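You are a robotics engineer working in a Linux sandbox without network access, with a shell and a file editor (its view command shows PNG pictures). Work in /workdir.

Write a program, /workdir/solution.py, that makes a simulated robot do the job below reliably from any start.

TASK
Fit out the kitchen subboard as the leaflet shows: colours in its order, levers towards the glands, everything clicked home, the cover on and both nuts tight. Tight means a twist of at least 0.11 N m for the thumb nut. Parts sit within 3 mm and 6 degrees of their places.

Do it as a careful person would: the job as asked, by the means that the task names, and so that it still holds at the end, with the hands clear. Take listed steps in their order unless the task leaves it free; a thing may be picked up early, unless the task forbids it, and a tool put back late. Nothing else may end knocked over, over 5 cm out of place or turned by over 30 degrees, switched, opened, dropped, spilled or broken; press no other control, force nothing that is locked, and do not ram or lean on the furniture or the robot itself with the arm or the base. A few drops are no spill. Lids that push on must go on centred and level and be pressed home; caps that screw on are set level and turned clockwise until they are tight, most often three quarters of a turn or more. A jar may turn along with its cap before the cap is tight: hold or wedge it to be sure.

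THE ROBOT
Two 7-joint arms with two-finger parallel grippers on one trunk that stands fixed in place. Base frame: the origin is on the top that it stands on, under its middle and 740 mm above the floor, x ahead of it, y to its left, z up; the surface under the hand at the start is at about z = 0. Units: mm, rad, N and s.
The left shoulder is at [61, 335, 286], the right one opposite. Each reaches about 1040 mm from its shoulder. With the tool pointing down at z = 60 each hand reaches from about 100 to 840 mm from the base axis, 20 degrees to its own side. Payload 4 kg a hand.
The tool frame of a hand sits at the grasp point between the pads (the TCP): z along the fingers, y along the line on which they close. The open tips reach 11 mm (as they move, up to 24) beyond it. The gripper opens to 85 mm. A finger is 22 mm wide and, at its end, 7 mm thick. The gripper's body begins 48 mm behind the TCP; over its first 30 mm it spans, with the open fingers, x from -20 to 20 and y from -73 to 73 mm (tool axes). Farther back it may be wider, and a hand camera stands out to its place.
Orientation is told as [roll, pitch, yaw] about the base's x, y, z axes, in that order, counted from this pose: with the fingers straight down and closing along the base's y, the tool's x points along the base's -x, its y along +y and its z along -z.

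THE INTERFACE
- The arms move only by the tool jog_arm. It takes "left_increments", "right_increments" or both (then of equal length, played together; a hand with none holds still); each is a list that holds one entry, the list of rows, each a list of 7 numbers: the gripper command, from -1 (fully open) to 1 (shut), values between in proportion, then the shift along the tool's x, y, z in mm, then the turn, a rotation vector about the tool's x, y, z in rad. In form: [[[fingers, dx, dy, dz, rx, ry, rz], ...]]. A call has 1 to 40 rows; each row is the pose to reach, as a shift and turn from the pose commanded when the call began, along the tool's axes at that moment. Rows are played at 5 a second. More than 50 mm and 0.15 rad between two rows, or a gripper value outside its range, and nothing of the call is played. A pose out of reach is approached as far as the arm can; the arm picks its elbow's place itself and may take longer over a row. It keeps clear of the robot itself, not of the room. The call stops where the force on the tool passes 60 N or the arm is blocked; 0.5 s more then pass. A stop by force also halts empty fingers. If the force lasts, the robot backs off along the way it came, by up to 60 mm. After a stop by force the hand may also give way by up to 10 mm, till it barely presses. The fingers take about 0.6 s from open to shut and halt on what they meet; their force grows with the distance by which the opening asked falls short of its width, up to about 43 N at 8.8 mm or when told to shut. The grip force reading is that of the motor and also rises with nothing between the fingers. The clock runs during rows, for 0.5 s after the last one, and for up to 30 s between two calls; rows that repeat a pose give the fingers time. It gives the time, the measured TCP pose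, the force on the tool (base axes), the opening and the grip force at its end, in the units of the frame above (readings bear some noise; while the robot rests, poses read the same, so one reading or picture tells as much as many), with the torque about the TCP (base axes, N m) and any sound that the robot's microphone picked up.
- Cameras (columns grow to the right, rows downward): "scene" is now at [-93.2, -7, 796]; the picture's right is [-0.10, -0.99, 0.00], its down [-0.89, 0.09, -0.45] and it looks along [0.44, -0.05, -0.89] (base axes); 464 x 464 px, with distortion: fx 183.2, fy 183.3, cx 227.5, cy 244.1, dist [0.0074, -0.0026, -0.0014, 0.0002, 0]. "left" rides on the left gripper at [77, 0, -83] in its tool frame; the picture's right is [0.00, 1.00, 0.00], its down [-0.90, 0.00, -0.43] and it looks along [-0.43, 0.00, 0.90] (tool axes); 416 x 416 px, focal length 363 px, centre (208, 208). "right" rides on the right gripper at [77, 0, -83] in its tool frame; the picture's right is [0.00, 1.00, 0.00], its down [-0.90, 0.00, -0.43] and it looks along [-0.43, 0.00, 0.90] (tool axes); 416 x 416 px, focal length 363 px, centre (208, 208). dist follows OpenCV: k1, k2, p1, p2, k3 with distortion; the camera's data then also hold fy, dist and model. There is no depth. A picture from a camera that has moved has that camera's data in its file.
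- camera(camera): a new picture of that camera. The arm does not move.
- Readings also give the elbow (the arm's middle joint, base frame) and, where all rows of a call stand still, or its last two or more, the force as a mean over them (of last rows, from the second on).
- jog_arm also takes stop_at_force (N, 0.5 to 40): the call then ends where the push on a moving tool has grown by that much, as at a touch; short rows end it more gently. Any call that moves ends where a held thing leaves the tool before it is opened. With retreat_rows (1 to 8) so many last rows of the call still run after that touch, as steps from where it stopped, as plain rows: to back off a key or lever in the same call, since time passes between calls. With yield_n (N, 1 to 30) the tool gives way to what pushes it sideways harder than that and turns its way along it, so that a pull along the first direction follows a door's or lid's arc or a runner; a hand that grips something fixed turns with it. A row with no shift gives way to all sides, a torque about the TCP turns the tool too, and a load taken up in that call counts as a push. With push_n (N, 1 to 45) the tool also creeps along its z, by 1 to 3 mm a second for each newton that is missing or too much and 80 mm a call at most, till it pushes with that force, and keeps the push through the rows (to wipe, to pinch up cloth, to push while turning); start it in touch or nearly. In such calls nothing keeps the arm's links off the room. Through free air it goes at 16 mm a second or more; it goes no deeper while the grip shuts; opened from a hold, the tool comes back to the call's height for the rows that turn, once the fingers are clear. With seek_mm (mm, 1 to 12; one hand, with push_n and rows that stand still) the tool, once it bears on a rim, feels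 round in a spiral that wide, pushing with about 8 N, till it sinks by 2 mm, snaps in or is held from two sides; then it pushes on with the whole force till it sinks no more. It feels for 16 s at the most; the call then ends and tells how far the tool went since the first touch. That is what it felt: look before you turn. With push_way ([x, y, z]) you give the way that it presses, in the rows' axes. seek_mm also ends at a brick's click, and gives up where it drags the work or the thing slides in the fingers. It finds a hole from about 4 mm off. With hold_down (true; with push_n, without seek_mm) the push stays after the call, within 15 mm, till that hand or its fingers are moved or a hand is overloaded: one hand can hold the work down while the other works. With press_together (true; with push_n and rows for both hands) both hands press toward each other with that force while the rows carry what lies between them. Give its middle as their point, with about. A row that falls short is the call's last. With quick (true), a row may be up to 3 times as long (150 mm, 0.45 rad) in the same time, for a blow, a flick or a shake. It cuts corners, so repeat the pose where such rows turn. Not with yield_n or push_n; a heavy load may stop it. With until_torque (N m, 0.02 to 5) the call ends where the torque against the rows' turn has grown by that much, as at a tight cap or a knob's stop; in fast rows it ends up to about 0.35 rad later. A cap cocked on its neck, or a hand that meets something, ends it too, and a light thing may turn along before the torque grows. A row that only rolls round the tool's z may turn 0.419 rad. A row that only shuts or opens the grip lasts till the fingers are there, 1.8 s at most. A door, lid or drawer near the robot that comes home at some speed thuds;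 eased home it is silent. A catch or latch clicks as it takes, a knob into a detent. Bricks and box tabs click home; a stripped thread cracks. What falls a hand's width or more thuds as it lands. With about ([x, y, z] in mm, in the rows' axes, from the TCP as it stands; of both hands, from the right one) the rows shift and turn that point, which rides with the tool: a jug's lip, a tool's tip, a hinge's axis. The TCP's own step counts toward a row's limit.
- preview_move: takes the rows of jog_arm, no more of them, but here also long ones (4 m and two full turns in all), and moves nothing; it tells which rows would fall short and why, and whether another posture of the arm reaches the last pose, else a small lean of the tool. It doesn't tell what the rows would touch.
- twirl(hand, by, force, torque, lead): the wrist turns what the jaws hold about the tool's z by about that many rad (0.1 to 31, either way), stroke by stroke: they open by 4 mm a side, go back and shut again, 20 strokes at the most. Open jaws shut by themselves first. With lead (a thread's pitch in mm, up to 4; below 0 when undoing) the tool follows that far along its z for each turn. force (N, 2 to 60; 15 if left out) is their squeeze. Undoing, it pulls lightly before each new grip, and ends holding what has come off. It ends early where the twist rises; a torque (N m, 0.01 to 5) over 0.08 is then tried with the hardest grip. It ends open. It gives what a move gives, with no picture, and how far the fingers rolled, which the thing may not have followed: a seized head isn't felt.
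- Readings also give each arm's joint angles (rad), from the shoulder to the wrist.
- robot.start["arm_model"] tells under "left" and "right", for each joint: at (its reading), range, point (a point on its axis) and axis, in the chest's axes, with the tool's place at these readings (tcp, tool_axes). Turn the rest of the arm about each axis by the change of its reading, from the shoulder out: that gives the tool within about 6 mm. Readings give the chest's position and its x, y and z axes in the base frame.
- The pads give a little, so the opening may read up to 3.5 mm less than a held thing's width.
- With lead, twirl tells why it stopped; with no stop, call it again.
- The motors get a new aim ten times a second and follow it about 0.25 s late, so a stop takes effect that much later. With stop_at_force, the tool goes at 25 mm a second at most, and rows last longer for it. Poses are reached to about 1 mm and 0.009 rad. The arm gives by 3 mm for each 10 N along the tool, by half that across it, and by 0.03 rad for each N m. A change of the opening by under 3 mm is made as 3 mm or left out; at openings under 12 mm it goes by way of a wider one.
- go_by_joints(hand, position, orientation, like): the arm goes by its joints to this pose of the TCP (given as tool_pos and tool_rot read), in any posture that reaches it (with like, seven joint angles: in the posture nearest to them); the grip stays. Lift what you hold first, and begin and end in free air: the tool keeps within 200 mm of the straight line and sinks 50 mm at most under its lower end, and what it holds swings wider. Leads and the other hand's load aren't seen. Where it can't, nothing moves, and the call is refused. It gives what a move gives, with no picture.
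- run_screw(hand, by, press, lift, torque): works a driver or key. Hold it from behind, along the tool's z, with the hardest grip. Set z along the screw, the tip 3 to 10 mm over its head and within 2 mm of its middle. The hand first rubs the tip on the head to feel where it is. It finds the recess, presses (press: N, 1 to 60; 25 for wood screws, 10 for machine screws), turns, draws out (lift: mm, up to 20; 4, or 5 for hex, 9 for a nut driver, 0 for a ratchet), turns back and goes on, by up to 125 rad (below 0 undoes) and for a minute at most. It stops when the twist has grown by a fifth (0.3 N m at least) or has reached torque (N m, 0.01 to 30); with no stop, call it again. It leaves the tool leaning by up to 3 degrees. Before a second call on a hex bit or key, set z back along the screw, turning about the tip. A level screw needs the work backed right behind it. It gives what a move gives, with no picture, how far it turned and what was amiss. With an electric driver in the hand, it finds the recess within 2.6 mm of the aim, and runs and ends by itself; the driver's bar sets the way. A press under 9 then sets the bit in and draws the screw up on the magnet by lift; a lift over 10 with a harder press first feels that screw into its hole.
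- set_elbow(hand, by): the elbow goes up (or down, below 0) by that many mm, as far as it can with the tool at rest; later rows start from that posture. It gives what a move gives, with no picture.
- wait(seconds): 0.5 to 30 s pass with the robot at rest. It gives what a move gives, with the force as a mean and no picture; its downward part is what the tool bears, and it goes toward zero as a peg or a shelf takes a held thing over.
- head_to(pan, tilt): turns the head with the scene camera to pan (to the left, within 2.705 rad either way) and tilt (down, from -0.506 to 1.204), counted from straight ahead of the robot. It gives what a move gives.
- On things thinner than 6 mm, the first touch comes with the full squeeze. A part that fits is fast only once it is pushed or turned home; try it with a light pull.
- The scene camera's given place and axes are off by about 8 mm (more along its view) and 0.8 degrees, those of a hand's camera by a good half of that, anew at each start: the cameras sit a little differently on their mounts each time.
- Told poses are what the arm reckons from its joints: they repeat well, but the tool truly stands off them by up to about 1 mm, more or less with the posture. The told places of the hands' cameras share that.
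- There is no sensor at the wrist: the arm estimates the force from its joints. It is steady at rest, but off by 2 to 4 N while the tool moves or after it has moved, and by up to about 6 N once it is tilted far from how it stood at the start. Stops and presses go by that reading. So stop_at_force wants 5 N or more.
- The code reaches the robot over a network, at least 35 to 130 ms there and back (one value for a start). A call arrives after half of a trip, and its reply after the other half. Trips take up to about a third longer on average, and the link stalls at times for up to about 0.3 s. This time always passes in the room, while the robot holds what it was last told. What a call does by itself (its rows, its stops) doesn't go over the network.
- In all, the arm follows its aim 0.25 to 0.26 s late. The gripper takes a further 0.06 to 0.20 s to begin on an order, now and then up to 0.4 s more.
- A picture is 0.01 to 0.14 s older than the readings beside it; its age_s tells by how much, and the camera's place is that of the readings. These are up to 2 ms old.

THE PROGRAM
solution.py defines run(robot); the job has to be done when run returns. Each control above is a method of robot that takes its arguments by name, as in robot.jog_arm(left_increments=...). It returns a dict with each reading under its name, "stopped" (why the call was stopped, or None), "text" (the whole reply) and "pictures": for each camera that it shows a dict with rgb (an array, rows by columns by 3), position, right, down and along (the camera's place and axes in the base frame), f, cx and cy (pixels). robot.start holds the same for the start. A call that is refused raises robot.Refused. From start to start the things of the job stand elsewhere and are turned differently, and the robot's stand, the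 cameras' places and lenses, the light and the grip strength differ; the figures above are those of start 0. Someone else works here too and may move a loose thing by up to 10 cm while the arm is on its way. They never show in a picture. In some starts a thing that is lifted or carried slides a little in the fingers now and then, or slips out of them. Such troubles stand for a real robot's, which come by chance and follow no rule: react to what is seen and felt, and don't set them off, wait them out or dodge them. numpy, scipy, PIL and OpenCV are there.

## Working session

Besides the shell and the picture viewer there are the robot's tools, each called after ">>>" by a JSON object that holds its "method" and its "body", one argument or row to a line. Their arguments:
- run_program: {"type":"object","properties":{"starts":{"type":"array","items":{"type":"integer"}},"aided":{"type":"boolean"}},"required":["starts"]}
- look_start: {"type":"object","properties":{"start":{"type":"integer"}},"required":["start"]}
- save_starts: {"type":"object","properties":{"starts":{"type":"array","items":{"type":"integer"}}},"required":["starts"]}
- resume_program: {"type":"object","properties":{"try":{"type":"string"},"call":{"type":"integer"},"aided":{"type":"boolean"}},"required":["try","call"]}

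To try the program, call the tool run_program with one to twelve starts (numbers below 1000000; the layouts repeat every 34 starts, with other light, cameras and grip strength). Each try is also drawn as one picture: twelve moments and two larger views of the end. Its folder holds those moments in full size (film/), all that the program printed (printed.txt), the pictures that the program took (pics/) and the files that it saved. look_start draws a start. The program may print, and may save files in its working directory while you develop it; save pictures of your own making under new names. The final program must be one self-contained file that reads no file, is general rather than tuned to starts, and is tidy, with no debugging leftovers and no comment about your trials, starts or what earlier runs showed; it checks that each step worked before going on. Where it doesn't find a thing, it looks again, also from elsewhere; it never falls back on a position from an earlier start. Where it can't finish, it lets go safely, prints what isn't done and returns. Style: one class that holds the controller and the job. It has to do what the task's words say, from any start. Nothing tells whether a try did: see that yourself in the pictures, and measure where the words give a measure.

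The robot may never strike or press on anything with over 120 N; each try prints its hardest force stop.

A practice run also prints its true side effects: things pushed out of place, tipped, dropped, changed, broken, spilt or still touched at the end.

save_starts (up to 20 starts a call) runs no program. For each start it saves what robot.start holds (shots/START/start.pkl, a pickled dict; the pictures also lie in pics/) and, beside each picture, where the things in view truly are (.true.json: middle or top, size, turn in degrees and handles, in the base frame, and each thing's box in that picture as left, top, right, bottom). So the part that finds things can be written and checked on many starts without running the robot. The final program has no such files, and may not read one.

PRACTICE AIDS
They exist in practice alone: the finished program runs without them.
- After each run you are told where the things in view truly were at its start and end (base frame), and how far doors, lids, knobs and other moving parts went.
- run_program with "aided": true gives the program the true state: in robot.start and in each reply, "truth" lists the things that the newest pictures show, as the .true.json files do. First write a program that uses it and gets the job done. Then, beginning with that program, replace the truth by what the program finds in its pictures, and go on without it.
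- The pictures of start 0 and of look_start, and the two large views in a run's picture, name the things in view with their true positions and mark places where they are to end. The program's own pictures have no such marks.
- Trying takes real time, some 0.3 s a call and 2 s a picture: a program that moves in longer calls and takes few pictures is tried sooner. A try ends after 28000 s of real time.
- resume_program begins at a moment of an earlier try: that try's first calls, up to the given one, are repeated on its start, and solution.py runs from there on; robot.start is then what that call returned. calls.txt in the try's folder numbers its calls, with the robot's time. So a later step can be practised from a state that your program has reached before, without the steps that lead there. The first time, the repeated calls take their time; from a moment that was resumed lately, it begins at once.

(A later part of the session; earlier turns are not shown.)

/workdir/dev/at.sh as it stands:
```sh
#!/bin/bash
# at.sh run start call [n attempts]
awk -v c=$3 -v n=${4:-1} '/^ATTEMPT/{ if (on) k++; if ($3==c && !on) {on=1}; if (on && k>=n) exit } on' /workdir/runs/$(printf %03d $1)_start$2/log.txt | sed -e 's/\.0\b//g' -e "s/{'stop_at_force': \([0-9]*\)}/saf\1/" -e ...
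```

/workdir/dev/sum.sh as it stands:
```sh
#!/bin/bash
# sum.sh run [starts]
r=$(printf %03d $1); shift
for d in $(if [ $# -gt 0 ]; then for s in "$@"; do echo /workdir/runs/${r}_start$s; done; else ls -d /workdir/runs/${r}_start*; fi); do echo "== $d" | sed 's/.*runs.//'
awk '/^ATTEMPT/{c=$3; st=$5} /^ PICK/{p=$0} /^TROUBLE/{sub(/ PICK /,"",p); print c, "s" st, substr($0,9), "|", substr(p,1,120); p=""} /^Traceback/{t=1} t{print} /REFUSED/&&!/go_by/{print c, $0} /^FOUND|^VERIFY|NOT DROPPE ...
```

>>> {"method": "run_program", "body": {
  "starts": [40,42,10,11,13,14,15,18],
  "aided": true
}}

```text
start 40: the program ran to its end; ended at 2195 s after 815 calls; force stops 0; side effects: none; picture: runs/019_start40/film.png
truly, at the start (base frame, mm): cable gland middle [308.0, -459.0, 10.0], turned 138.0 degrees; board cover middle [331.0, -752.0, 23.0], turned 165.0 degrees; red main switch middle [161.0, 138.0, 18.0], turned -126.0 degrees; black safety module middle [415.0, 240.0, 18.0], turned 87.0 degrees; green breaker middle [465.0, -32.0, 38.0], turned -97.0 degrees; green breaker middle [230.0, -57.0, 38.0], turned -85.0 degrees; blue breaker middle [425.0, -136.0, 38.0], turned -111.0 degrees; blue breaker middle [348.0, 27.0, 38.0], turned -88.0 degrees; blue breaker middle [333.0, -81.0, 38.0], turned -93.0 degrees; orange breaker middle [216.0, -97.0, 38.0], turned -88.0 degrees; yellow breaker middle [345.0, 89.0, 38.0], turned -95.0 degrees; yellow breaker middle [229.0, 29.0, 38.0], turned -100.0 degrees; end bracket middle [114.0, -3.0, 5.0], turned 150.0 degrees; blue neutral bar middle [452.0, 45.0, 7.0], turned 95.0 degrees; green earth bar middle [578.0, 19.0, 7.0], turned 62.0 degrees; thumb nut middle [173.0, -308.0, 8.0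], turned 20.0 degrees
truly, at the end (base frame, mm): cable gland middle [238.0, -321.0, 20.0], turned -90.0 degrees; cable gland middle [239.0, -279.0, 20.0], turned -90.0 degrees; cable gland middle [239.0, -237.0, 20.0], turned -90.0 degrees; board cover middle [327.0, -301.0, 53.0], turned -90.0 degrees; red main switch middle [327.0, -210.0, 45.0], turned -90.0 degrees; black safety module middle [327.0, -246.0, 45.0], turned -90.0 degrees; green breaker middle [327.0, -273.0, 45.0], turned -90.0 degrees; green breaker middle [327.0, -291.0, 45.0], turned -90.0 degrees; blue breaker middle [327.0, -309.0, 45.0], turned -90.0 degrees; blue breaker middle [327.0, -327.0, 45.0], turned -90.0 degrees; blue breaker middle [327.0, -345.0, 45.0], turned -90.0 degrees; orange breaker middle [327.0, -363.0, 45.0], turned -90.0 degrees; yellow breaker middle [327.0, -399.0, 45.0], turned -90.0 degrees; yellow breaker middle [327.0, -381.0, 45.0], turned -90.0 degrees; thumb nut middle [391.0, -416.0, 70.0], turned -17.0 degrees; thumb nut middle [263.0, -184.0, 70.0], turned 148.0 degrees
left 0 troubles 2 calls 815 pictures 186 real 2610 cpu 234

start 42: the program ran to its end; ended at 2192 s after 798 calls; force stops 0; side effects: none; picture: runs/019_start42/film.png
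truly, at the start (base frame, mm): cable gland middle [118.0, 110.0, 10.0], turned 135.0 degrees; cable gland middle [504.0, 18.0, 10.0], turned -177.0 degrees; cable gland middle [22.0, 248.0, 10.0], turned -61.0 degrees; board cover middle [385.0, -204.0, 23.0], turned 150.0 degrees; red main switch middle [329.0, 647.0, 18.0], turned -65.0 degrees; black safety module middle [94.0, 641.0, 18.0], turned -10.0 degrees; green breaker middle [343.0, 520.0, 38.0], turned -85.0 degrees; green breaker middle [218.0, 449.0, 38.0], turned -85.0 degrees; blue breaker middle [355.0, 385.0, 38.0], turned -84.0 degrees; blue breaker middle [349.0, 447.0, 38.0], turned -103.0 degrees; orange breaker middle [197.0, 404.0, 38.0], turned -97.0 degrees; yellow breaker middle [351.0, 569.0, 38.0], turned -92.0 degrees; yellow breaker middle [190.0, 535.0, 38.0], turned -103.0 degrees; end bracket middle [139.0, 265.0, 5.0], turned -101.0 degrees; blue neutral bar middle [430.0, 570.0, 7.0], turned 105.0 degrees; green earth bar middle [638.0, 594.0, 7.0], turned 116.0 degrees
truly, at the end (base frame, mm): board cover middle [327.0, 200.0, 53.0], turned 90.0 degrees; red main switch middle [327.0, 290.0, 45.0], turned -90.0 degrees; black safety module middle [327.0, 254.0, 45.0], turned -90.0 degrees; green breaker middle [327.0, 227.0, 45.0], turned -90.0 degrees; green breaker middle [327.0, 209.0, 45.0], turned -90.0 degrees; blue breaker middle [327.0, 173.0, 45.0], turned -90.0 degrees; blue breaker middle [327.0, 155.0, 45.0], turned -90.0 degrees; blue breaker middle [327.0, 191.0, 45.0], turned -90.0 degrees; orange breaker middle [327.0, 137.0, 45.0], turned -89.0 degrees; yellow breaker middle [327.0, 119.0, 45.0], turned -89.0 degrees; yellow breaker middle [327.0, 101.0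, 45.0], turned -90.0 degrees; thumb nut middle [391.0, 84.0, 70.0], turned 133.0 degrees; thumb nut middle [263.0, 316.0, 70.0], turned 158.0 degrees
left 0 troubles 6 calls 798 pictures 178 real 2592 cpu 258

start 10: the program ran to its end; ended at 2204 s after 802 calls; force stops 0; side effects: none; picture: runs/019_start10/film.png
truly, at the start (base frame, mm): cable gland middle [229.0, 56.0, 10.0], turned 1.0 degrees; cable gland middle [391.0, -120.0, 10.0], turned 88.0 degrees; cable gland middle [-34.0, 69.0, 10.0], turned 4.0 degrees; cable gland middle [110.0, -188.0, 10.0], turned -32.0 degrees; board cover middle [232.0, -560.0, 23.0], turned -136.0 degrees; red main switch middle [217.0, 374.0, 18.0], turned 152.0 degrees; black safety module middle [75.0, 224.0, 18.0], turned 91.0 degrees; green breaker middle [351.0, 172.0, 38.0], turned -88.0 degrees; green breaker middle [189.0, 110.0, 38.0], turned -95.0 degrees; blue breaker middle [354.0, 37.0, 38.0], turned -90.0 degrees; blue breaker middle [230.0, 257.0, 38.0], turned -96.0 degrees; blue breaker middle [339.0, 89.0, 38.0], turned -77.0 degrees; orange breaker middle [108.0, -39.0, 38.0], turned -101.0 degrees; yellow breaker middle [316.0, 215.0, 38.0], turned -84.0 degrees; yellow breaker middle [65.0, 78.0, 38.0], turned -109.0 degrees; end bracket middle [385.0, 331.0, 5.0], turned -64.0 degrees
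truly, at the end (base frame, mm): cable gland middle [189.0, -171.0, 20.0], turned 90.0 degrees; cable gland middle [189.0, -129.0, 20.0], turned 90.0 degrees; cable gland middle [188.0, -213.0, 20.0], turned 90.0 degrees; board cover middle [278.0, -151.0, 53.0], turned -90.0 degrees; red main switch middle [277.0, -60.0, 45.0], turned -90.0 degrees; black safety module middle [277.0, -96.0, 45.0], turned -90.0 degrees; green breaker middle [277.0, -123.0, 45.0], turned -90.0 degrees; green breaker middle [277.0, -141.0, 45.0], turned -90.0 degrees; blue breaker middle [277.0, -159.0, 45.0], turned -90.0 degrees; blue breaker middle [277.0, -195.0, 45.0], turned -90.0 degrees; blue breaker middle [277.0, -177.0, 45.0], turned -90.0 degrees; orange breaker middle [277.0, -213.0, 45.0], turned -90.0 degrees; yellow breaker middle [277.0, -231.0, 45.0], turned -90.0 degrees; yellow breaker middle [277.0, -249.0, 45.0], turned -90.0 degrees; thumb nut middle [341.0, -266.0, 70.0], turned -153.0 degrees; thumb nut middle [213.0, -34.0, 70.0], turned -134.0 degrees
left 0 troubles 5 calls 802 pictures 179 real 2592 cpu 266

start 11: the program ran to its end; ended at 1847 s after 642 calls; force stops 0; side effects: none; picture: runs/019_start11/film.png
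truly, at the start (base frame, mm): cable gland middle [46.0, 185.0, 10.0], turned -157.0 degrees; cable gland middle [148.0, 206.0, 10.0], turned -95.0 degrees; cable gland middle [207.0, -116.0, 10.0], turned -121.0 degrees; cable gland middle [109.0, 223.0, 10.0], turned -80.0 degrees; board cover middle [389.0, -382.0, 23.0], turned 77.0 degrees; red main switch middle [475.0, 515.0, 18.0], turned -93.0 degrees; black safety module middle [214.0, 470.0, 18.0], turned -94.0 degrees; green breaker middle [355.0, 365.0, 38.0], turned -102.0 degrees; green breaker middle [249.0, 306.0, 38.0], turned -100.0 degrees; blue breaker middle [338.0, 229.0, 38.0], turned -80.0 degrees; blue breaker middle [335.0, 452.0, 38.0], turned -92.0 degrees; blue breaker middle [390.0, 279.0, 38.0], turned -88.0 degrees; orange breaker middle [216.0, 249.0, 38.0], turned -82.0 degrees; yellow breaker middle [384.0, 408.0, 38.0], turned -92.0 degrees; yellow breaker middle [198.0, 383.0, 38.0], turned -81.0 degrees; end bracket middle [453.0, 335.0, 5.0], turned 19.0 degrees
truly, at the end (base frame, mm): cable gland middle [238.0, -12.0, 20.0], turned -90.0 degrees; cable gland middle [239.0, 29.0, 20.0], turned 91.0 degrees; board cover middle [328.0, 51.0, 53.0], turned 90.0 degrees; red main switch middle [327.0, 140.0, 45.0], turned -90.0 degrees; black safety module middle [327.0, 104.0, 45.0], turned -90.0 degrees; green breaker middle [327.0, 77.0, 45.0], turned -90.0 degrees; green breaker middle [327.0, 59.0, 45.0], turned -90.0 degrees; blue breaker middle [327.0, 41.0, 45.0], turned -90.0 degrees; blue breaker middle [327.0, 5.0, 45.0], turned -90.0 degrees; blue breaker middle [327.0, 23.0, 45.0], turned -90.0 degrees; orange breaker middle [327.0, -13.0, 45.0], turned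 -90.0 degrees; yellow breaker middle [327.0, -31.0, 45.0], turned -90.0 degrees; yellow breaker middle [327.0, -49.0, 45.0], turned -90.0 degrees; thumb nut middle [263.0, 166.0, 70.0], turned -81.0 degrees; thumb nut middle [391.0, -66.0, 70.0], turned -174.0 degrees
left 0 troubles 0 calls 642 pictures 144 real 2213 cpu 158

start 13: the program ran to its end; ended at 2299 s after 861 calls; force stops 1, the hardest at 60 N; side effects: none; picture: runs/019_start13/film.png
truly, at the start (base frame, mm): cable gland middle [200.0, 384.0, 10.0], turned 123.0 degrees; cable gland middle [158.0, 262.0, 10.0], turned -51.0 degrees; cable gland middle [226.0, 126.0, 10.0], turned 87.0 degrees; board cover middle [259.0, -116.0, 23.0], turned -104.0 degrees; red main switch middle [37.0, 556.0, 18.0], turned 156.0 degrees; black safety module middle [101.0, 746.0, 18.0], turned 152.0 degrees; green breaker middle [361.0, 611.0, 38.0], turned -92.0 degrees; blue breaker middle [337.0, 477.0, 38.0], turned -77.0 degrees; blue breaker middle [296.0, 552.0, 38.0], turned -79.0 degrees; orange breaker middle [217.0, 493.0, 38.0], turned -83.0 degrees; yellow breaker middle [420.0, 538.0, 38.0], turned -69.0 degrees; blue neutral bar middle [495.0, 609.0, 7.0], turned -155.0 degrees; green earth bar middle [553.0, 713.0, 7.0], turned 58.0 degrees; thumb nut middle [470.0, 213.0, 8.0], turned 1.0 degrees; thumb nut middle [172.0, 214.0, 8.0], turned -94.0 degrees; leaflet middle [613.0, 342.0, 133.0], turned -90.0 degrees
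truly, at the end (base frame, mm): board cover middle [327.0, 301.0, 53.0], turned 90.0 degrees; red main switch middle [327.0, 390.0, 45.0], turned -90.0 degrees; black safety module middle [327.0, 354.0, 45.0], turned -90.0 degrees; green breaker middle [327.0, 327.0, 45.0], turned -90.0 degrees; green breaker middle [327.0, 309.0, 45.0], turned -90.0 degrees; blue breaker middle [327.0, 273.0, 45.0], turned -90.0 degrees; blue breaker middle [327.0, 255.0, 45.0], turned -90.0 degrees; blue breaker middle [327.0, 291.0, 45.0], turned -90.0 degrees; orange breaker middle [327.0, 237.0, 45.0], turned -90.0 degrees; yellow breaker middle [327.0, 201.0, 45.0], turned -90.0 degrees; yellow breaker middle [327.0, 219.0, 45.0], turned -91.0 degrees; thumb nut middle [263.0, 416.0, 70.0], turned -22.0 degrees; thumb nut middle [391.0, 184.0, 70.0], turned 156.0 degrees
left 0 troubles 8 calls 861 pictures 185 real 2717 cpu 206

start 14: the program ran to its end; ended at 2088 s after 738 calls; force stops 0; side effects: none; picture: runs/019_start14/film.png
truly, at the start (base frame, mm): cable gland middle [44.0, 466.0, 10.0], turned -58.0 degrees; cable gland middle [467.0, 308.0, 10.0], turned 101.0 degrees; cable gland middle [223.0, 73.0, 10.0], turned -123.0 degrees; cable gland middle [221.0, 190.0, 10.0], turned 37.0 degrees; board cover middle [367.0, -239.0, 23.0], turned 175.0 degrees; red main switch middle [671.0, 425.0, 18.0], turned 24.0 degrees; black safety module middle [32.0, 628.0, 18.0], turned 80.0 degrees; green breaker middle [449.0, 511.0, 38.0], turned -96.0 degrees; green breaker middle [214.0, 457.0, 38.0], turned -97.0 degrees; blue breaker middle [343.0, 412.0, 38.0], turned -94.0 degrees; blue breaker middle [226.0, 571.0, 38.0],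 turned -93.0 degrees; blue breaker middle [468.0, 412.0, 38.0], turned -69.0 degrees; orange breaker middle [165.0, 391.0, 38.0], turned -117.0 degrees; yellow breaker middle [330.0, 578.0, 38.0], turned -55.0 degrees; yellow breaker middle [248.0, 518.0, 38.0], turned -92.0 degrees; end bracket middle [179.0, 316.0, 5.0], turned -117.0 degrees
truly, at the end (base frame, mm): cable gland middle [238.0, 137.0, 20.0], turned 90.0 degrees; cable gland middle [239.0, 221.0, 20.0], turned -90.0 degrees; cable gland middle [238.0, 179.0, 20.0], turned -89.0 degrees; cable gland middle [239.0, 263.0, 20.0], turned 90.0 degrees; board cover middle [327.0, 199.0, 53.0], turned -90.0 degrees; red main switch middle [327.0, 290.0, 45.0], turned -90.0 degrees; black safety module middle [327.0, 254.0, 45.0], turned -90.0 degrees; green breaker middle [327.0, 227.0, 45.0], turned -90.0 degrees; green breaker middle [327.0, 209.0, 45.0], turned -90.0 degrees; blue breaker middle [327.0, 173.0, 45.0], turned -90.0 degrees; blue breaker middle [327.0, 191.0, 45.0], turned -90.0 degrees; blue breaker middle [327.0, 155.0, 45.0], turned -90.0 degrees; orange breaker middle [327.0, 137.0, 45.0], turned -89.0 degrees; yellow breaker middle [327.0, 119.0, 45.0], turned -90.0 degrees; yellow breaker middle [327.0, 101.0, 45.0], turned -90.0 degrees; green earth bar middle [389.0, 158.0, 29.0], turned 90.0 degrees
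left 0 troubles 5 calls 737 pictures 169 real 2450 cpu 196

start 15: the program ran to its end; ended at 1969 s after 689 calls; force stops 0; side effects: none; picture: runs/019_start15/film.png
truly, at the start (base frame, mm): cable gland middle [173.0, -56.0, 10.0], turned 120.0 degrees; cable gland middle [116.0, -134.0, 10.0], turned -167.0 degrees; cable gland middle [125.0, -260.0, 10.0], turned -13.0 degrees; cable gland middle [175.0, -184.0, 10.0], turned 98.0 degrees; board cover middle [329.0, -470.0, 23.0], turned 79.0 degrees; red main switch middle [544.0, 288.0, 18.0], turned 84.0 degrees; black safety module middle [350.0, 356.0, 18.0], turned 74.0 degrees; green breaker middle [355.0, 221.0, 38.0], turned -87.0 degrees; green breaker middle [201.0, 167.0, 38.0], turned -91.0 degrees; blue breaker middle [372.0, 100.0, 38.0], turned -72.0 degrees; blue breaker middle [129.0, 240.0, 38.0], turned -72.0 degrees; blue breaker middle [448.0, 170.0, 38.0], turned -90.0 degrees; orange breaker middle [144.0, 58.0, 38.0], turned -111.0 degrees; yellow breaker middle [394.0, 272.0, 38.0], turned -94.0 degrees; yellow breaker middle [254.0, 217.0, 38.0], turned -112.0 degrees; end bracket middle [502.0, -131.0, 5.0], turned 7.0 degrees
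truly, at the end (base frame, mm): cable gland middle [239.0, -121.0, 20.0], turned 90.0 degrees; cable gland middle [239.0, -163.0, 20.0], turned -90.0 degrees; board cover middle [328.0, -99.0, 53.0], turned 90.0 degrees; red main switch middle [327.0, -10.0, 45.0], turned -90.0 degrees; black safety module middle [327.0, -46.0, 45.0], turned -90.0 degrees; green breaker middle [327.0, -73.0, 45.0], turned -90.0 degrees; green breaker middle [327.0, -91.0, 45.0], turned -90.0 degrees; blue breaker middle [327.0, -109.0, 45.0], turned -90.0 degrees; blue breaker middle [327.0, -145.0, 45.0], turned -90.0 degrees; blue breaker middle [327.0, -127.0, 45.0], turned -90.0 degrees; orange breaker middle [327.0, -163.0, 45.0], turned -90.0 degrees; yellow breaker middle [327.0, -199.0, 45.0], turned -90.0 degrees; yellow breaker middle [327.0, -181.0, 45.0], turned -90.0 degrees; thumb nut middle [391.0, -216.0, 70.0], turned -171.0 degrees; thumb nut middle [263.0, 16.0, 70.0], turned -115.0 degrees
left 0 troubles 6 calls 689 pictures 164 real 2470 cpu 267

start 18: the program ran to its end; ended at 2130 s after 802 calls; force stops 2, the hardest at 60 N; side effects: none; picture: runs/019_start18/film.png
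truly, at the start (base frame, mm): cable gland middle [89.0, -82.0, 10.0], turned -74.0 degrees; cable gland middle [164.0, -154.0, 10.0], turned 79.0 degrees; board cover middle [314.0, -486.0, 23.0], turned -73.0 degrees; red main switch middle [592.0, 262.0, 18.0], turned -125.0 degrees; black safety module middle [51.0, 169.0, 18.0], turned 151.0 degrees; green breaker middle [357.0, 210.0, 38.0], turned -89.0 degrees; green breaker middle [180.0, 147.0, 38.0], turned -98.0 degrees; blue breaker middle [442.0, 103.0, 38.0], turned -62.0 degrees; blue breaker middle [199.0, 251.0, 38.0], turned -94.0 degrees; blue breaker middle [291.0, 139.0, 38.0], turned -93.0 degrees; orange breaker middle [141.0, 16.0, 38.0], turned -69.0 degrees; yellow breaker middle [286.0, 300.0, 38.0], turned -80.0 degrees; yellow breaker middle [254.0, 204.0, 38.0], turned -95.0 degrees; end bracket middle [469.0, 192.0, 5.0], turned -9.0 degrees; blue neutral bar middle [579.0, 377.0, 7.0], turned 16.0 degrees; green earth bar middle [420.0, 280.0, 7.0], turned 170.0 degrees
truly, at the end (base frame, mm): cable gland middle [239.0, -163.0, 20.0], turned 90.0 degrees; board cover middle [328.0, -99.0, 53.0], turned -90.0 degrees; red main switch middle [327.0, -10.0, 45.0], turned -90.0 degrees; black safety module middle [327.0, -46.0, 45.0], turned -90.0 degrees; green breaker middle [327.0, -73.0, 45.0], turned -90.0 degrees; green breaker middle [327.0, -91.0, 45.0], turned -90.0 degrees; blue breaker middle [327.0, -109.0, 45.0], turned -90.0 degrees; blue breaker middle [327.0, -145.0, 45.0], turned -90.0 degrees; blue breaker middle [327.0, -127.0, 45.0], turned -90.0 degrees; orange breaker middle [327.0, -163.0, 45.0], turned -90.0 degrees; yellow breaker middle [327.0, -199.0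, 45.0], turned -90.0 degrees; yellow breaker middle [327.0, -181.0, 45.0], turned -90.0 degrees; thumb nut middle [391.0, -216.0, 70.0], turned -178.0 degrees; thumb nut middle [263.0, 16.0, 70.0], turned -65.0 degrees
left 0 troubles 5 calls 802 pictures 180 real 2506 cpu 188
```

```bash
cd /workdir; dev/sum.sh 19
```

```text
019_start10
105 s1 the fingers missed the green bar | right green bar@[536.8,230,7.1] yaw-90 up[0,1,0] s1.00 w56 tilt 60>30 cost 72 open 72 to [497,350,2
   FOUND 1 views ['green bar@[574,174.8,7] yaw-91 up[0,1,0] s0.66'] 
279 s6 the red module slipped out | left red module@[216,373,17.7] yaw107 up[1,0,0] s0.64 w49 tilt 15>15 cost 41 open 65 to [556,197,2
   FOUND 1 views ['red module@[231,387,17.8] yaw105 up[1,0,0] s0.64'] 
451 s10 the blue breaker slipped out | left blue breaker@[354.2,37,38.1] yaw-90 up[0,0,1] s0.59 w45 tilt 0>0 cost 10 open 61 SEAT
   FOUND 8 views ['blue breaker@[394,-34,55.2] yaw-97 up[0,0,1] s0.28 STRAY'] 
   FOUND 1 views ['blue breaker@[496,228,38] yaw121 up[0,0,1] s0.49'] 
499 s10 the blue breaker slipped out | left blue breaker@[496,228,38] yaw121 up[0,0,1] s0.49 w45 tilt 0>0 cost 10 open 61 SEAT
   FOUND 1 views ['blue breaker@[495,228,38] yaw120 up[0,0,1] s0.53'] 
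579 s13 the orange breaker has slid in the fingers | left orange breaker@[108,-39,38.1] yaw-101 up[0,0,1] s0.55 w45 tilt 15>15 cost 39 open 52.5 SEAT
   VERIFY 715 end bracket True 1
019_start11
019_start13
64 s0 the fingers missed the blue bar | left blue bar@[507,0,10.4] yaw150 up[0,0,1] s1.00 w14 tilt 0>0 cost 12 open 30 SEAT
   FOUND 1 views ['blue bar@[417,0,10.6] yaw153 up[0,0,1] s0.59'] 
99 s1 the green bar slipped out | left green bar@[553,713,7] yaw58 up[0,1,0] s0.66 w21 tilt 0>0 cost 33 open 37 to [513,-48,9]
   FOUND 2 views ['green bar@[553,-149,7] yaw14 up[0,1,0] s0.47'] 
199 s4 the gland couldn't be taken as planned | right gland@[158,262,9.9] yaw130 up[0,0,1] s0.72 w11 tilt 7>7 cost 7 open 27 SEAT
335 s10 the blue breaker didn't go in | left blue breaker@[270,703,37.9] yaw-89 up[0,0,1] s0.60 w45 tilt 0>0 cost 11 open 61 SEAT
   FOUND 1 views ['blue breaker@[525,-8,8.8] yaw73 up[-1,0,0] s0.69'] 
519 s14 the yellow breaker slipped out | left yellow breaker@[420,537,38] yaw-69 up[0,0,1] s0.53 w45 tilt 0>0 cost 11 open 61 SEAT
   FOUND 1 views ['yellow breaker@[475,398,8.8] yaw92 up[1,0,0] s0.63'] 
531 s14 the yellow breaker didn't go in | left yellow breaker@[208,625,38.1] yaw-116 up[0,0,1] s0.60 w45 tilt 0>0 cost 11 open 61 SEAT
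   FOUND 1 views ['yellow breaker@[535,7,8.8] yaw-150 up[-1,0,0] s0.65'] 
706 s16 the fingers missed the end bracket | left end bracket@[436,772,4.9] yaw54 up[1,0,0] s0.62 w34 tilt 0>0 cost 37 open 50 to [499,-24,7]
   FOUND 1 views ['end bracket@[436,771,5] yaw97 up[1,0,0] s0.64'] 
720 s16 the fingers missed the end bracket | left end bracket@[436,771,5] yaw97 up[1,0,0] s0.64 w34 tilt 0>0 cost 35 open 50 to [499,-24,7]
   FOUND 1 views ['end bracket@[434,768,5] yaw-124 up[1,0,0] s0.66'] 
   VERIFY 785 end bracket True 1
019_start14
130 s1 the green bar slipped out | left green bar@[623,626,7] yaw46 up[0,1,0] s0.54 w21 tilt 0>0 cost 102 open 37 to [377,-59,9]
   FOUND 1 views ['green bar@[611.7,635,7] yaw36 up[0,1,0] s0.63'] 
394 s10 the blue breaker slipped out | left blue breaker@[467.8,412,37.7] yaw-68 up[0,0,1] s0.54 w45 tilt 0>0 cost 11 open 61 SEAT
   FOUND 1 views ['blue breaker@[354,458,8.8] yaw1 up[1,0,0] s0.63','blue breaker@[299,390,8.8] yaw-1 up[1,0,0] s0.58'] 
590 s16 the end bracket wasn't where it had been | right end bracket@[191,322,5] yaw-139 up[1,0,0] s0.59 w52 tilt 7>8 cost 105 open 68 to [373,-68,7
596 s16 the fingers missed the end bracket | right end bracket@[179,316,5] yaw123 up[1,0,0] s0.60 w34 tilt 7>8 cost 104 open 50 to [373,-68,7.
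   FOUND 1 views ['end bracket@[180.6,319,5] yaw180 up[1,0,0] s0.64'] 
606 s16 the fingers missed the end bracket | right end bracket@[180.6,319,5] yaw180 up[1,0,0] s0.64 w34 tilt 22>23 cost 109 open 50 to [373,-68,
   FOUND 1 views ['end bracket@[181,320,5] yaw-33 up[1,0,0] s0.60'] 
   VERIFY 669 end bracket True 1
019_start15
222 s6 the hand was held up on its way | left red module@[543.7,288,17.8] yaw-168 up[1,0,0] s0.69 w45 tilt 37>52 cost 48 open 61 to [588,199,3.
   FOUND 1 views ['red module@[557,341,17.8] yaw-101 up[1,0,0] s0.66'] 
458 s15 the yellow breaker has slid in the fingers | right yellow breaker@[394,271,38] yaw-94 up[0,0,1] s0.61 w45 tilt 0>0 cost 12 open 61 SEAT
458 s15 no room to set a part down was found | 
458 s15 no room to set a part down was found | 
458 s15 no room to set a part down was found | 
458 s15 no room to set a part down was found | 
   FOUND 8 views ['yellow breaker@[326,-227,35.1] yaw-91 up[-1,0,0] s0.35 STRAY'] 
   FOUND 1 views ['yellow breaker@[347.9,200,38] yaw150 up[0,0,1] s0.55'] 
   VERIFY 606 end bracket True 2
019_start18
207 s5 the gland didn't go in | left gland@[434,-117,9.8] yaw-16 up[0,0,1] s0.69 w11 tilt 3>3 cost 10 open 27 SEAT
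   FOUND 1 views ['gland@[467,40,10] yaw120 up[0,0,1] s0.47'] 
352 s7 the hand was held up on its way | left black module@[428,319,16.9] yaw-150 up[1,0,0] s1.00 w45 tilt 45>45 cost 50 open 61 to [588,200,
   FOUND 1 views ['black module@[519,315,17.8] yaw97 up[1,0,0] s0.68'] 
487 s12 the blue breaker couldn't be taken as planned | right blue breaker@[199.2,251,38] yaw-95 up[0,0,1] s0.51 w45 tilt 3>3 cost 11 open 61 SEAT
549 s15 the yellow breaker didn't go in | right yellow breaker@[286,300,37.9] yaw-81 up[0,0,1] s0.42 w45 tilt 0>0 cost 11 open 61 SEAT
   FOUND 1 views ['yellow breaker@[337,182,8.8] yaw-33 up[-1,0,0] s0.54'] 
651 s16 the fingers missed the end bracket | right end bracket@[469,190,4.8] yaw144 up[1,0,0] s0.62 w34 tilt 0>0 cost 104 open 50 to [268,177,6
   FOUND 1 views ['end bracket@[467,193,5] yaw-22 up[1,0,0] s0.56'] 
   VERIFY 716 end bracket True 1
019_start40
SURVEY 271.1 pictures 37 cpu 115 enc [327.3,-300,-0.1] 
305 s6 the hand was held up on its way | left red module@[506,80,18] yaw-120 up[1,0,0] s1.00 w45 tilt 45>45 cost 42 open 61 to [266,200,2
   FOUND 1 views ['red module@[449.3,132,17.7] yaw88 up[1,0,0] s0.69'] 
539 s14 the yellow breaker didn't go in | right yellow breaker@[344,89,37.7] yaw-95 up[0,0,1] s0.61 w45 tilt 0>0 cost 11 open 61 SEAT
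   FOUND 1 views ['yellow breaker@[399,56,8.8] yaw177 up[-1,0,0] s0.68'] 
   VERIFY 729 end bracket True 1
019_start42
125 s1 the green bar slipped out | right green bar@[467,-58,6.9] yaw-150 up[0,1,0] s1.00 w56 tilt 30>60 cost 64 open 72 to [587,-59,2.
   FOUND 1 views ['green bar@[518,-72,7] yaw59 up[0,1,0] s0.66'] 
225 s4 the gland couldn't be taken as planned | left gland@[504,19.1,10] yaw3 up[0,0,1] s0.75 w11 tilt 30>30 cost 25 open 27 SEAT
234 s4 the gland slipped out | left gland@[504,17,10] yaw3 up[0,0,1] s0.75 w11 tilt 23>23 cost 29 open 27 SEAT
   FOUND 1 views ['gland@[503,-61,14] yaw-120 up[1,0,0] s0.43'] 
277 s4 the blue breaker slipped out | left blue breaker@[114,476,37.9] yaw-86 up[0,0,1] s0.57 w18 tilt 30>30 cost 122 open 34 to [588,-299
   FOUND 1 views ['blue breaker@[122,446,8.8] yaw179 up[-1,0,0] s0.61'] 
536 s12 the blue breaker slipped out | left blue breaker@[122,447,8.8] yaw124 up[-1,0,0] s0.62 w49 tilt 23>22 cost 54 open 65 to [500,-78,
   FOUND 1 views ['blue breaker@[146,452,8.8] yaw-170 up[-1,0,0] s0.62','end bracket@[-4,331,17] yaw139 up[0,0,1] s0.38'] 
629 s14 the yellow breaker slipped out | left yellow breaker@[351,568,38.1] yaw-92 up[0,0,1] s0.53 w45 tilt 0>0 cost 10 open 61 SEAT
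   FOUND 1 views ['yellow breaker@[367.6,562,38] yaw-87 up[0,0,1] s0.51'] 
   VERIFY 727 end bracket True 1
```

```bash
cd /workdir; W=130 dev/at.sh 19 13 335 1 | grep -v " go_\|picture" | sed -n 6,62p
```

```text
 340 t786 l jog 2r [0,0,0] -> [270.6,698.5,73.2] F [0,0,0] w 44.9
 truth-est (tool) [0.1,-0.4,0.1] tilt 0 est 0.1
 measure shift [-0.03,-0.09,0.01] turn [0,0,0] support 0.54
 342 t789 l jog 7r [-0.1,0.3,-105.1] -> [271.2,698.7,178.9] F [-1,0,-1] w 44.9
 measure shift [7.3,0.01,12.52] turn [0,-21.5,0] support 0.27
 enclosure [0.33,-0.5,-0.01] [0,0,0]
 346 t799 l jog 7r [-24.6,-0.4,85.7] saf10 -> [327,260.1,92.3] F [0,-1,-2] w 44.9
 measure shift [0,0,0] turn [0,0,0] support 0.23
 enclosure [0.51,-0.52,-0.04] [0,0,0.01]
 settle [2,-0.1,-0.2] [-0.1,0.1,0]
 348 t801 l jog 2r [2,0,0.5] saf10 -> [327.3,261.3,92.3] F [0,-2,-2] w 44.9
 settle [0.8,0.2,-0.2] [-0.1,0.1,0]
 349 t802 l jog 2r [0.9,-0.3,0.1] saf10 -> [327.3,261.6,92.8] F [1,-3,-2] w 44.9
 350 t803 l jog 2r [-3.5,-0.1,9.4] saf7 -> [326.4,261.8,83.6] F [1,-4,0] w 44.9
 over [0.76,-0.81,-1.11] [-0.1,-0.3,0.2]
 over [1.17,-0.81,-1.11] [-0.1,-0.3,0.2]
 351 t808 l jog 21r [0,0,0] {'push_n': 45} -> [327.2,258.2,73.4] F [-6,-9,45] w 44.9
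 352 t810 l jog 7r [-1.1,0,2.8] -> [327.1,257.6,73.4] F [-4,-10,51] w 44.9
 353 t811 l jog 2r [6.8,0.1,-16.6] -> [326.7,261.5,73.9] F [0,-5,5] w 44.9
 over [1.41,-0.23,-10.79] [0.1,-0.2,0.2]
 354 t812 l jog 2r [6.9,0,-17.5] -> [326.5,261.7,90.3] F [0,-3,-3] w 44.9
 measure shift [0,0,0] turn [0,0,0] support 0.14
 enclosure [0.28,-0.51,-0.03] [0,0,0.02]
 settle [1.3,-0.2,-2.5] [0.3,-0.5,0.2]
 356 t813 l jog 2r [1.5,0.5,-1.9] saf10 -> [327.1,261.9,92.7] F [0,-5,-3] w 44.9
 settle [1.1,-0.1,-0.1] [-0.1,-0.5,0.1]
 357 t814 l jog 2r [0.4,-0.1,0.3] saf10 -> [327,261.7,93] F [-1,-6,-3] w 44.9
 358 t815 l jog 2r [-3.5,0,9.5] saf7 -> [327.9,261.1,83.6] F [0,-8,2] w 44.9
 over [1.14,0.91,-0.92] [0,0.1,0]
 over [1.55,0.91,-0.92] [0,0.1,0]
 359 t820 l jog 21r [0,0,0] {'push_n': 45} -> [327,259.5,73.5] F [-4,-11,50] w 44.9
 360 t822 l jog 7r [-1.2,0,2.8] -> [326.9,258.3,73.2] F [-1,-10,45] w 44.9
 361 t823 l jog 2r [6.1,0,-14.4] -> [327.2,261.2,73.7] F [-1,-10,9] w 44.9
 362 t824 l jog 2r [1.2,0,-3] -> [327.1,261.6,74] F [1,-9,1] w 44.9
 over [1.3,0.36,-10.61] [0.2,-0.1,0]
 363 t825 l jog 2r [6.9,0.1,-17.3] -> [326.9,261.9,91.9] F [0,-7,-3] w 44.9
 measure shift [0,0,0] turn [0,0,0] support 0.16
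 enclosure [0.26,-0.67,-0.04] [0,0,0.07]
 settle [-0.4,0.4,-0.8] [0.3,-0.2,0]
 365 t826 l jog 2r [-0.4,0,-0.9] saf10 -> [327.4,261.4,92.3] F [1,-7,-2] w 44.9
 settle [-0.6,0.3,-0.1] [-0.2,0.3,-0.1]
 366 t827 l jog 2r [-0.1,-0.5,-0.3] saf10 -> [327,261.7,92.8] F [2,-6,-3] w 44.9
 367 t828 l jog 2r [-3.9,-0.1,9.3] saf7 -> [326.8,261.5,84.4] F [1,-5,0] w 44.9
 over [-0.59,-0.35,-0.06] [-0.2,0.2,-0.1]
 over [1.02,-0.35,-0.06] [-0.2,0.2,-0.1]
 368 t833 l jog 21r [0,0,0] {'push_n': 45} -> [326.7,259.1,73.4] F [-6,-11,47] w 44.9
 369 t835 l jog 7r [-1.2,0,2.8] -> [326.8,258.4,73.4] F [-2,-10,46] w 44.9
 370 t836 l jog 2r [6.4,0,-14.8] -> [326.7,261.1,73.9] F [-2,-8,8] w 44.9
 371 t837 l jog 2r [1,0,-2.5] -> [326.8,261.4,74] F [-1,-7,2] w 44.9
 over [1.28,0.01,-10.52] [0,0.1,-0.1]
 372 t838 l jog 2r [6.9,0,-17.2] -> [326.5,261.8,91.1] F [0,-6,-3] w 44.9
 measure shift [0,0,0] turn [0,0,0] support 0.21
 enclosure [0.12,-0.48,-0.04] [0,0,0.02]
 settle [1.9,-0.5,-1.4] [0,0.1,-0.1]
 374 t840 l jog 2r [2.4,0.5,-0.6] saf10 -> [326.8,262.4,92.4] F [-1,-9,-4] w 44.9
 settle [2,-0.3,-0.4] [0,-0.5,0.1]
 375 t841 l jog 2r [1.3,0.2,0.3] saf10 -> [327,262.5,92.6] F [-2,-12,-4] w 44.9
```

```bash
cd /workdir; for a in "13 531" "40 539" "18 549" "18 207" "15 458"; do echo "== $a"; W=120 dev/at.sh 19 $a 1 | grep "truth\|measure\|over\|push_n\|TROUBLE" | head -16; done
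```

```text
== 13 531
 truth-est (tool) [0.5,0.3,0.1] tilt 0 est 0.2
 measure shift [-0.29,-0.08,0.01] turn [0,0,0] support 0.43
 measure shift [6.56,-0.12,14.73] turn [0,-22.1,0] support 0.28
 measure shift [0,0,0] turn [0,0,0] support 0.25
 over [1.19,-0.52,-1.59] [-0.1,-0.3,0]
 over [1.6,-0.52,-1.59] [-0.1,-0.3,0]
 547 t1217 l jog 21r [0,0,0] {'push_n': 45} -> [327.2,185.6,73] F [-5,-7,43] w 44.9
 over [2.94,-0.04,-12.81] [0.1,1.2,0]
 measure shift [5.36,0.08,-6.75] turn [0,0.6,0] support 0.43
 over [-0.44,0.17,-2.41] [0,0,-0.1]
 over [-0.03,0.17,-2.41] [0,0,-0.1]
 553 t1228 l jog 21r [0,0,0] {'push_n': 45} -> [327.1,183.3,73.1] F [-4,-6,45] w 44.9
 over [1.51,0.18,-4.77] [-0.1,-0.1,-0.1]
 measure shift [0,0,0] turn [0,0,0] support 0.54
 over [-0.16,-0.78,-1.94] [0.2,0.2,0.1]
 over [1.45,-0.78,-1.94] [0.2,0.2,0.1]
== 40 539
 truth-est (tool) [0.3,-0.1,-0.2] tilt 0 est 0.6
 measure shift [-0.79,-0.1,0.01] turn [0,0,0] support 0.45
 truth-est (tool) [-9.2,-0.5,-6.4] tilt 1 est 22.4
 measure shift [9.22,0.09,6.51] turn [0,-22.4,0] support 0.29
 truth-est (tool) [-8.7,0.1,-6.1] tilt 22 est 0.2
 measure shift [0,0,0] turn [0,0,0] support 0.25
 over [1.16,0.26,-1.65] [0,-0.1,0.2]
 over [1.56,0.26,-1.65] [0,-0.1,0.2]
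 554 t1273 r jog 21r [0,0,0] {'push_n': 45} -> [327.8,-413.8,73.2] F [-6,-9,42] w 44.8
 over [1.66,0.03,-3.75] [0,-0.1,0.2]
 truth-est (tool) [-7.9,0.2,-8.6] tilt 22 est 0.3
 measure shift [0,0,0] turn [0,0,0] support 0.23
 over [0.96,0.59,4.31] [-0.1,0.1,0.2]
 562 t1283 r jog 11r [0,0,0] {'push_n': 14} -> [327.6,-411,73.8] F [-3,-2,13] w 44.8
 over [1.64,0.14,-3.52] [0,0,0.1]
 564 t1289 r jog 21r [0,0,0] {'push_n': 45} -> [327.9,-414.6,73.3] F [-9,-7,45] w 44.8
== 18 549
 truth-est (tool) [-0.6,0.2,0.1] tilt 0 est 0.1
 measure shift [0.16,0.04,0.01] turn [0,-0.1,0] support 0.3
 measure shift [8.33,0.04,13.4] turn [0,-21.3,0] support 0.18
 measure shift [0,0,0] turn [0,0,0] support 0.15
 over [-0.04,-0.06,-1.78] [0.2,0.3,-0.3]
 over [0.36,-0.07,-1.78] [0.2,0.3,-0.3]
 564 t1235 r jog 21r [0,0,0] {'push_n': 45} -> [327.3,-232.2,73.5] F [1,-6,43] w 44.9
 over [0.71,-0.27,-10.55] [0,0.1,-0.4]
 measure shift [0.69,-0.01,-0.85] turn [0,-0.4,0] support 0.22
 over [-0.19,-0.47,-2.39] [0,0.2,0.3]
 over [0.21,-0.48,-2.39] [0,0.2,0.3]
 572 t1247 r jog 21r [0,0,0] {'push_n': 45} -> [327.3,-232.6,73.3] F [1,-5,43] w 44.9
 over [0.31,-0.3,-7.99] [0.1,0.2,0.2]
 measure shift [0,0,0] turn [0,0,0] support 0.25
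 over [0.42,-0.66,-1.87] [-0.1,-0.3,-0.2]
 over [2.01,-0.66,-1.87] [-0.1,-0.3,-0.2]
== 18 207
 truth-est (tool) [-1,-1.2,1.3] tilt 0 est 0
 measure shift [0.98,-0.06,0] turn [0,0,0] support 0.71
 truth-est (tool) [-2,-0.9,0.8] tilt 0 est 0.2
 measure shift [0,0,0] turn [0,0,0] support 0.68
 truth-est (tool) [-2.2,-0.4,1.6] tilt 0 est 0.2
 measure shift [0,0,0] turn [0,0,0] support 0.64
 over [0.96,0.2,10.24] [0,-0.1,-0.1]
 220 t536 l jog 11r [0,0,0] {'push_n': 14} -> [238.1,-165.9,38.2] F [-1,0,13] w 10.9
 over [1.37,-0.03,1.83] [0,-0.1,-0.1]
 223 t543 l jog 21r [0,0,0] {'push_n': 25} -> [238.1,-166.2,38.2] F [-2,4,25] w 10.9
 over [1.67,-0.03,1.83] [0,-0.1,-0.1]
 over [1.67,-0.03,1.83] [0,-0.1,-0.1]
 truth-est (tool) [-2.2,-0.1,1.8] tilt 0 est 0.2
 measure shift [0,0,0] turn [0,0,0] support 0.67
 over [1.47,0.18,4.03] [-0.1,-0.1,-0.1]
 229 t551 l jog 11r [0,0,0] {'push_n': 14} -> [238.3,-165.7,38] F [0,0,13] w 10.9
== 15 458
 truth-est (tool) [1,0.2,0.4] tilt 0 est 0
 measure shift [-0.27,0,0] turn [0,0,0] support 0.56
 measure shift [6.87,-0.05,13.79] turn [0,-21.4,0] support 0.34
 measure shift [0,0,0] turn [0,0,0] support 0.32
 over [0.63,0.89,-1.24] [0,-0.1,0.3]
 over [1.04,0.88,-1.24] [0,-0.1,0.3]
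 473 t1050 r jog 21r [0,0,0] {'push_n': 45} -> [327.2,-229.3,73.6] F [-6,-12,46] w 44.9
 over [0.35,0.2,-11.84] [0.1,-0.1,0.1]
 measure shift [0.58,0.03,-1.05] turn [0,-0.6,0] support 0.21
 over [0.44,-0.11,-1.7] [-0.3,0.1,0]
 over [0.85,-0.12,-1.7] [-0.3,0.1,0]
 479 t1060 r jog 21r [0,0,0] {'push_n': 45} -> [326.6,-230,73.6] F [-3,-12,40] w 44.9
 over [0.95,0.3,-10.84] [0,-0.2,-0.1]
 measure shift [0,0,0] turn [0,0,0] support 0.23
 over [-1.14,0.66,-1.76] [-0.4,0.1,-0.2]
 over [0.47,0.66,-1.76] [-0.4,0.1,-0.2]
```

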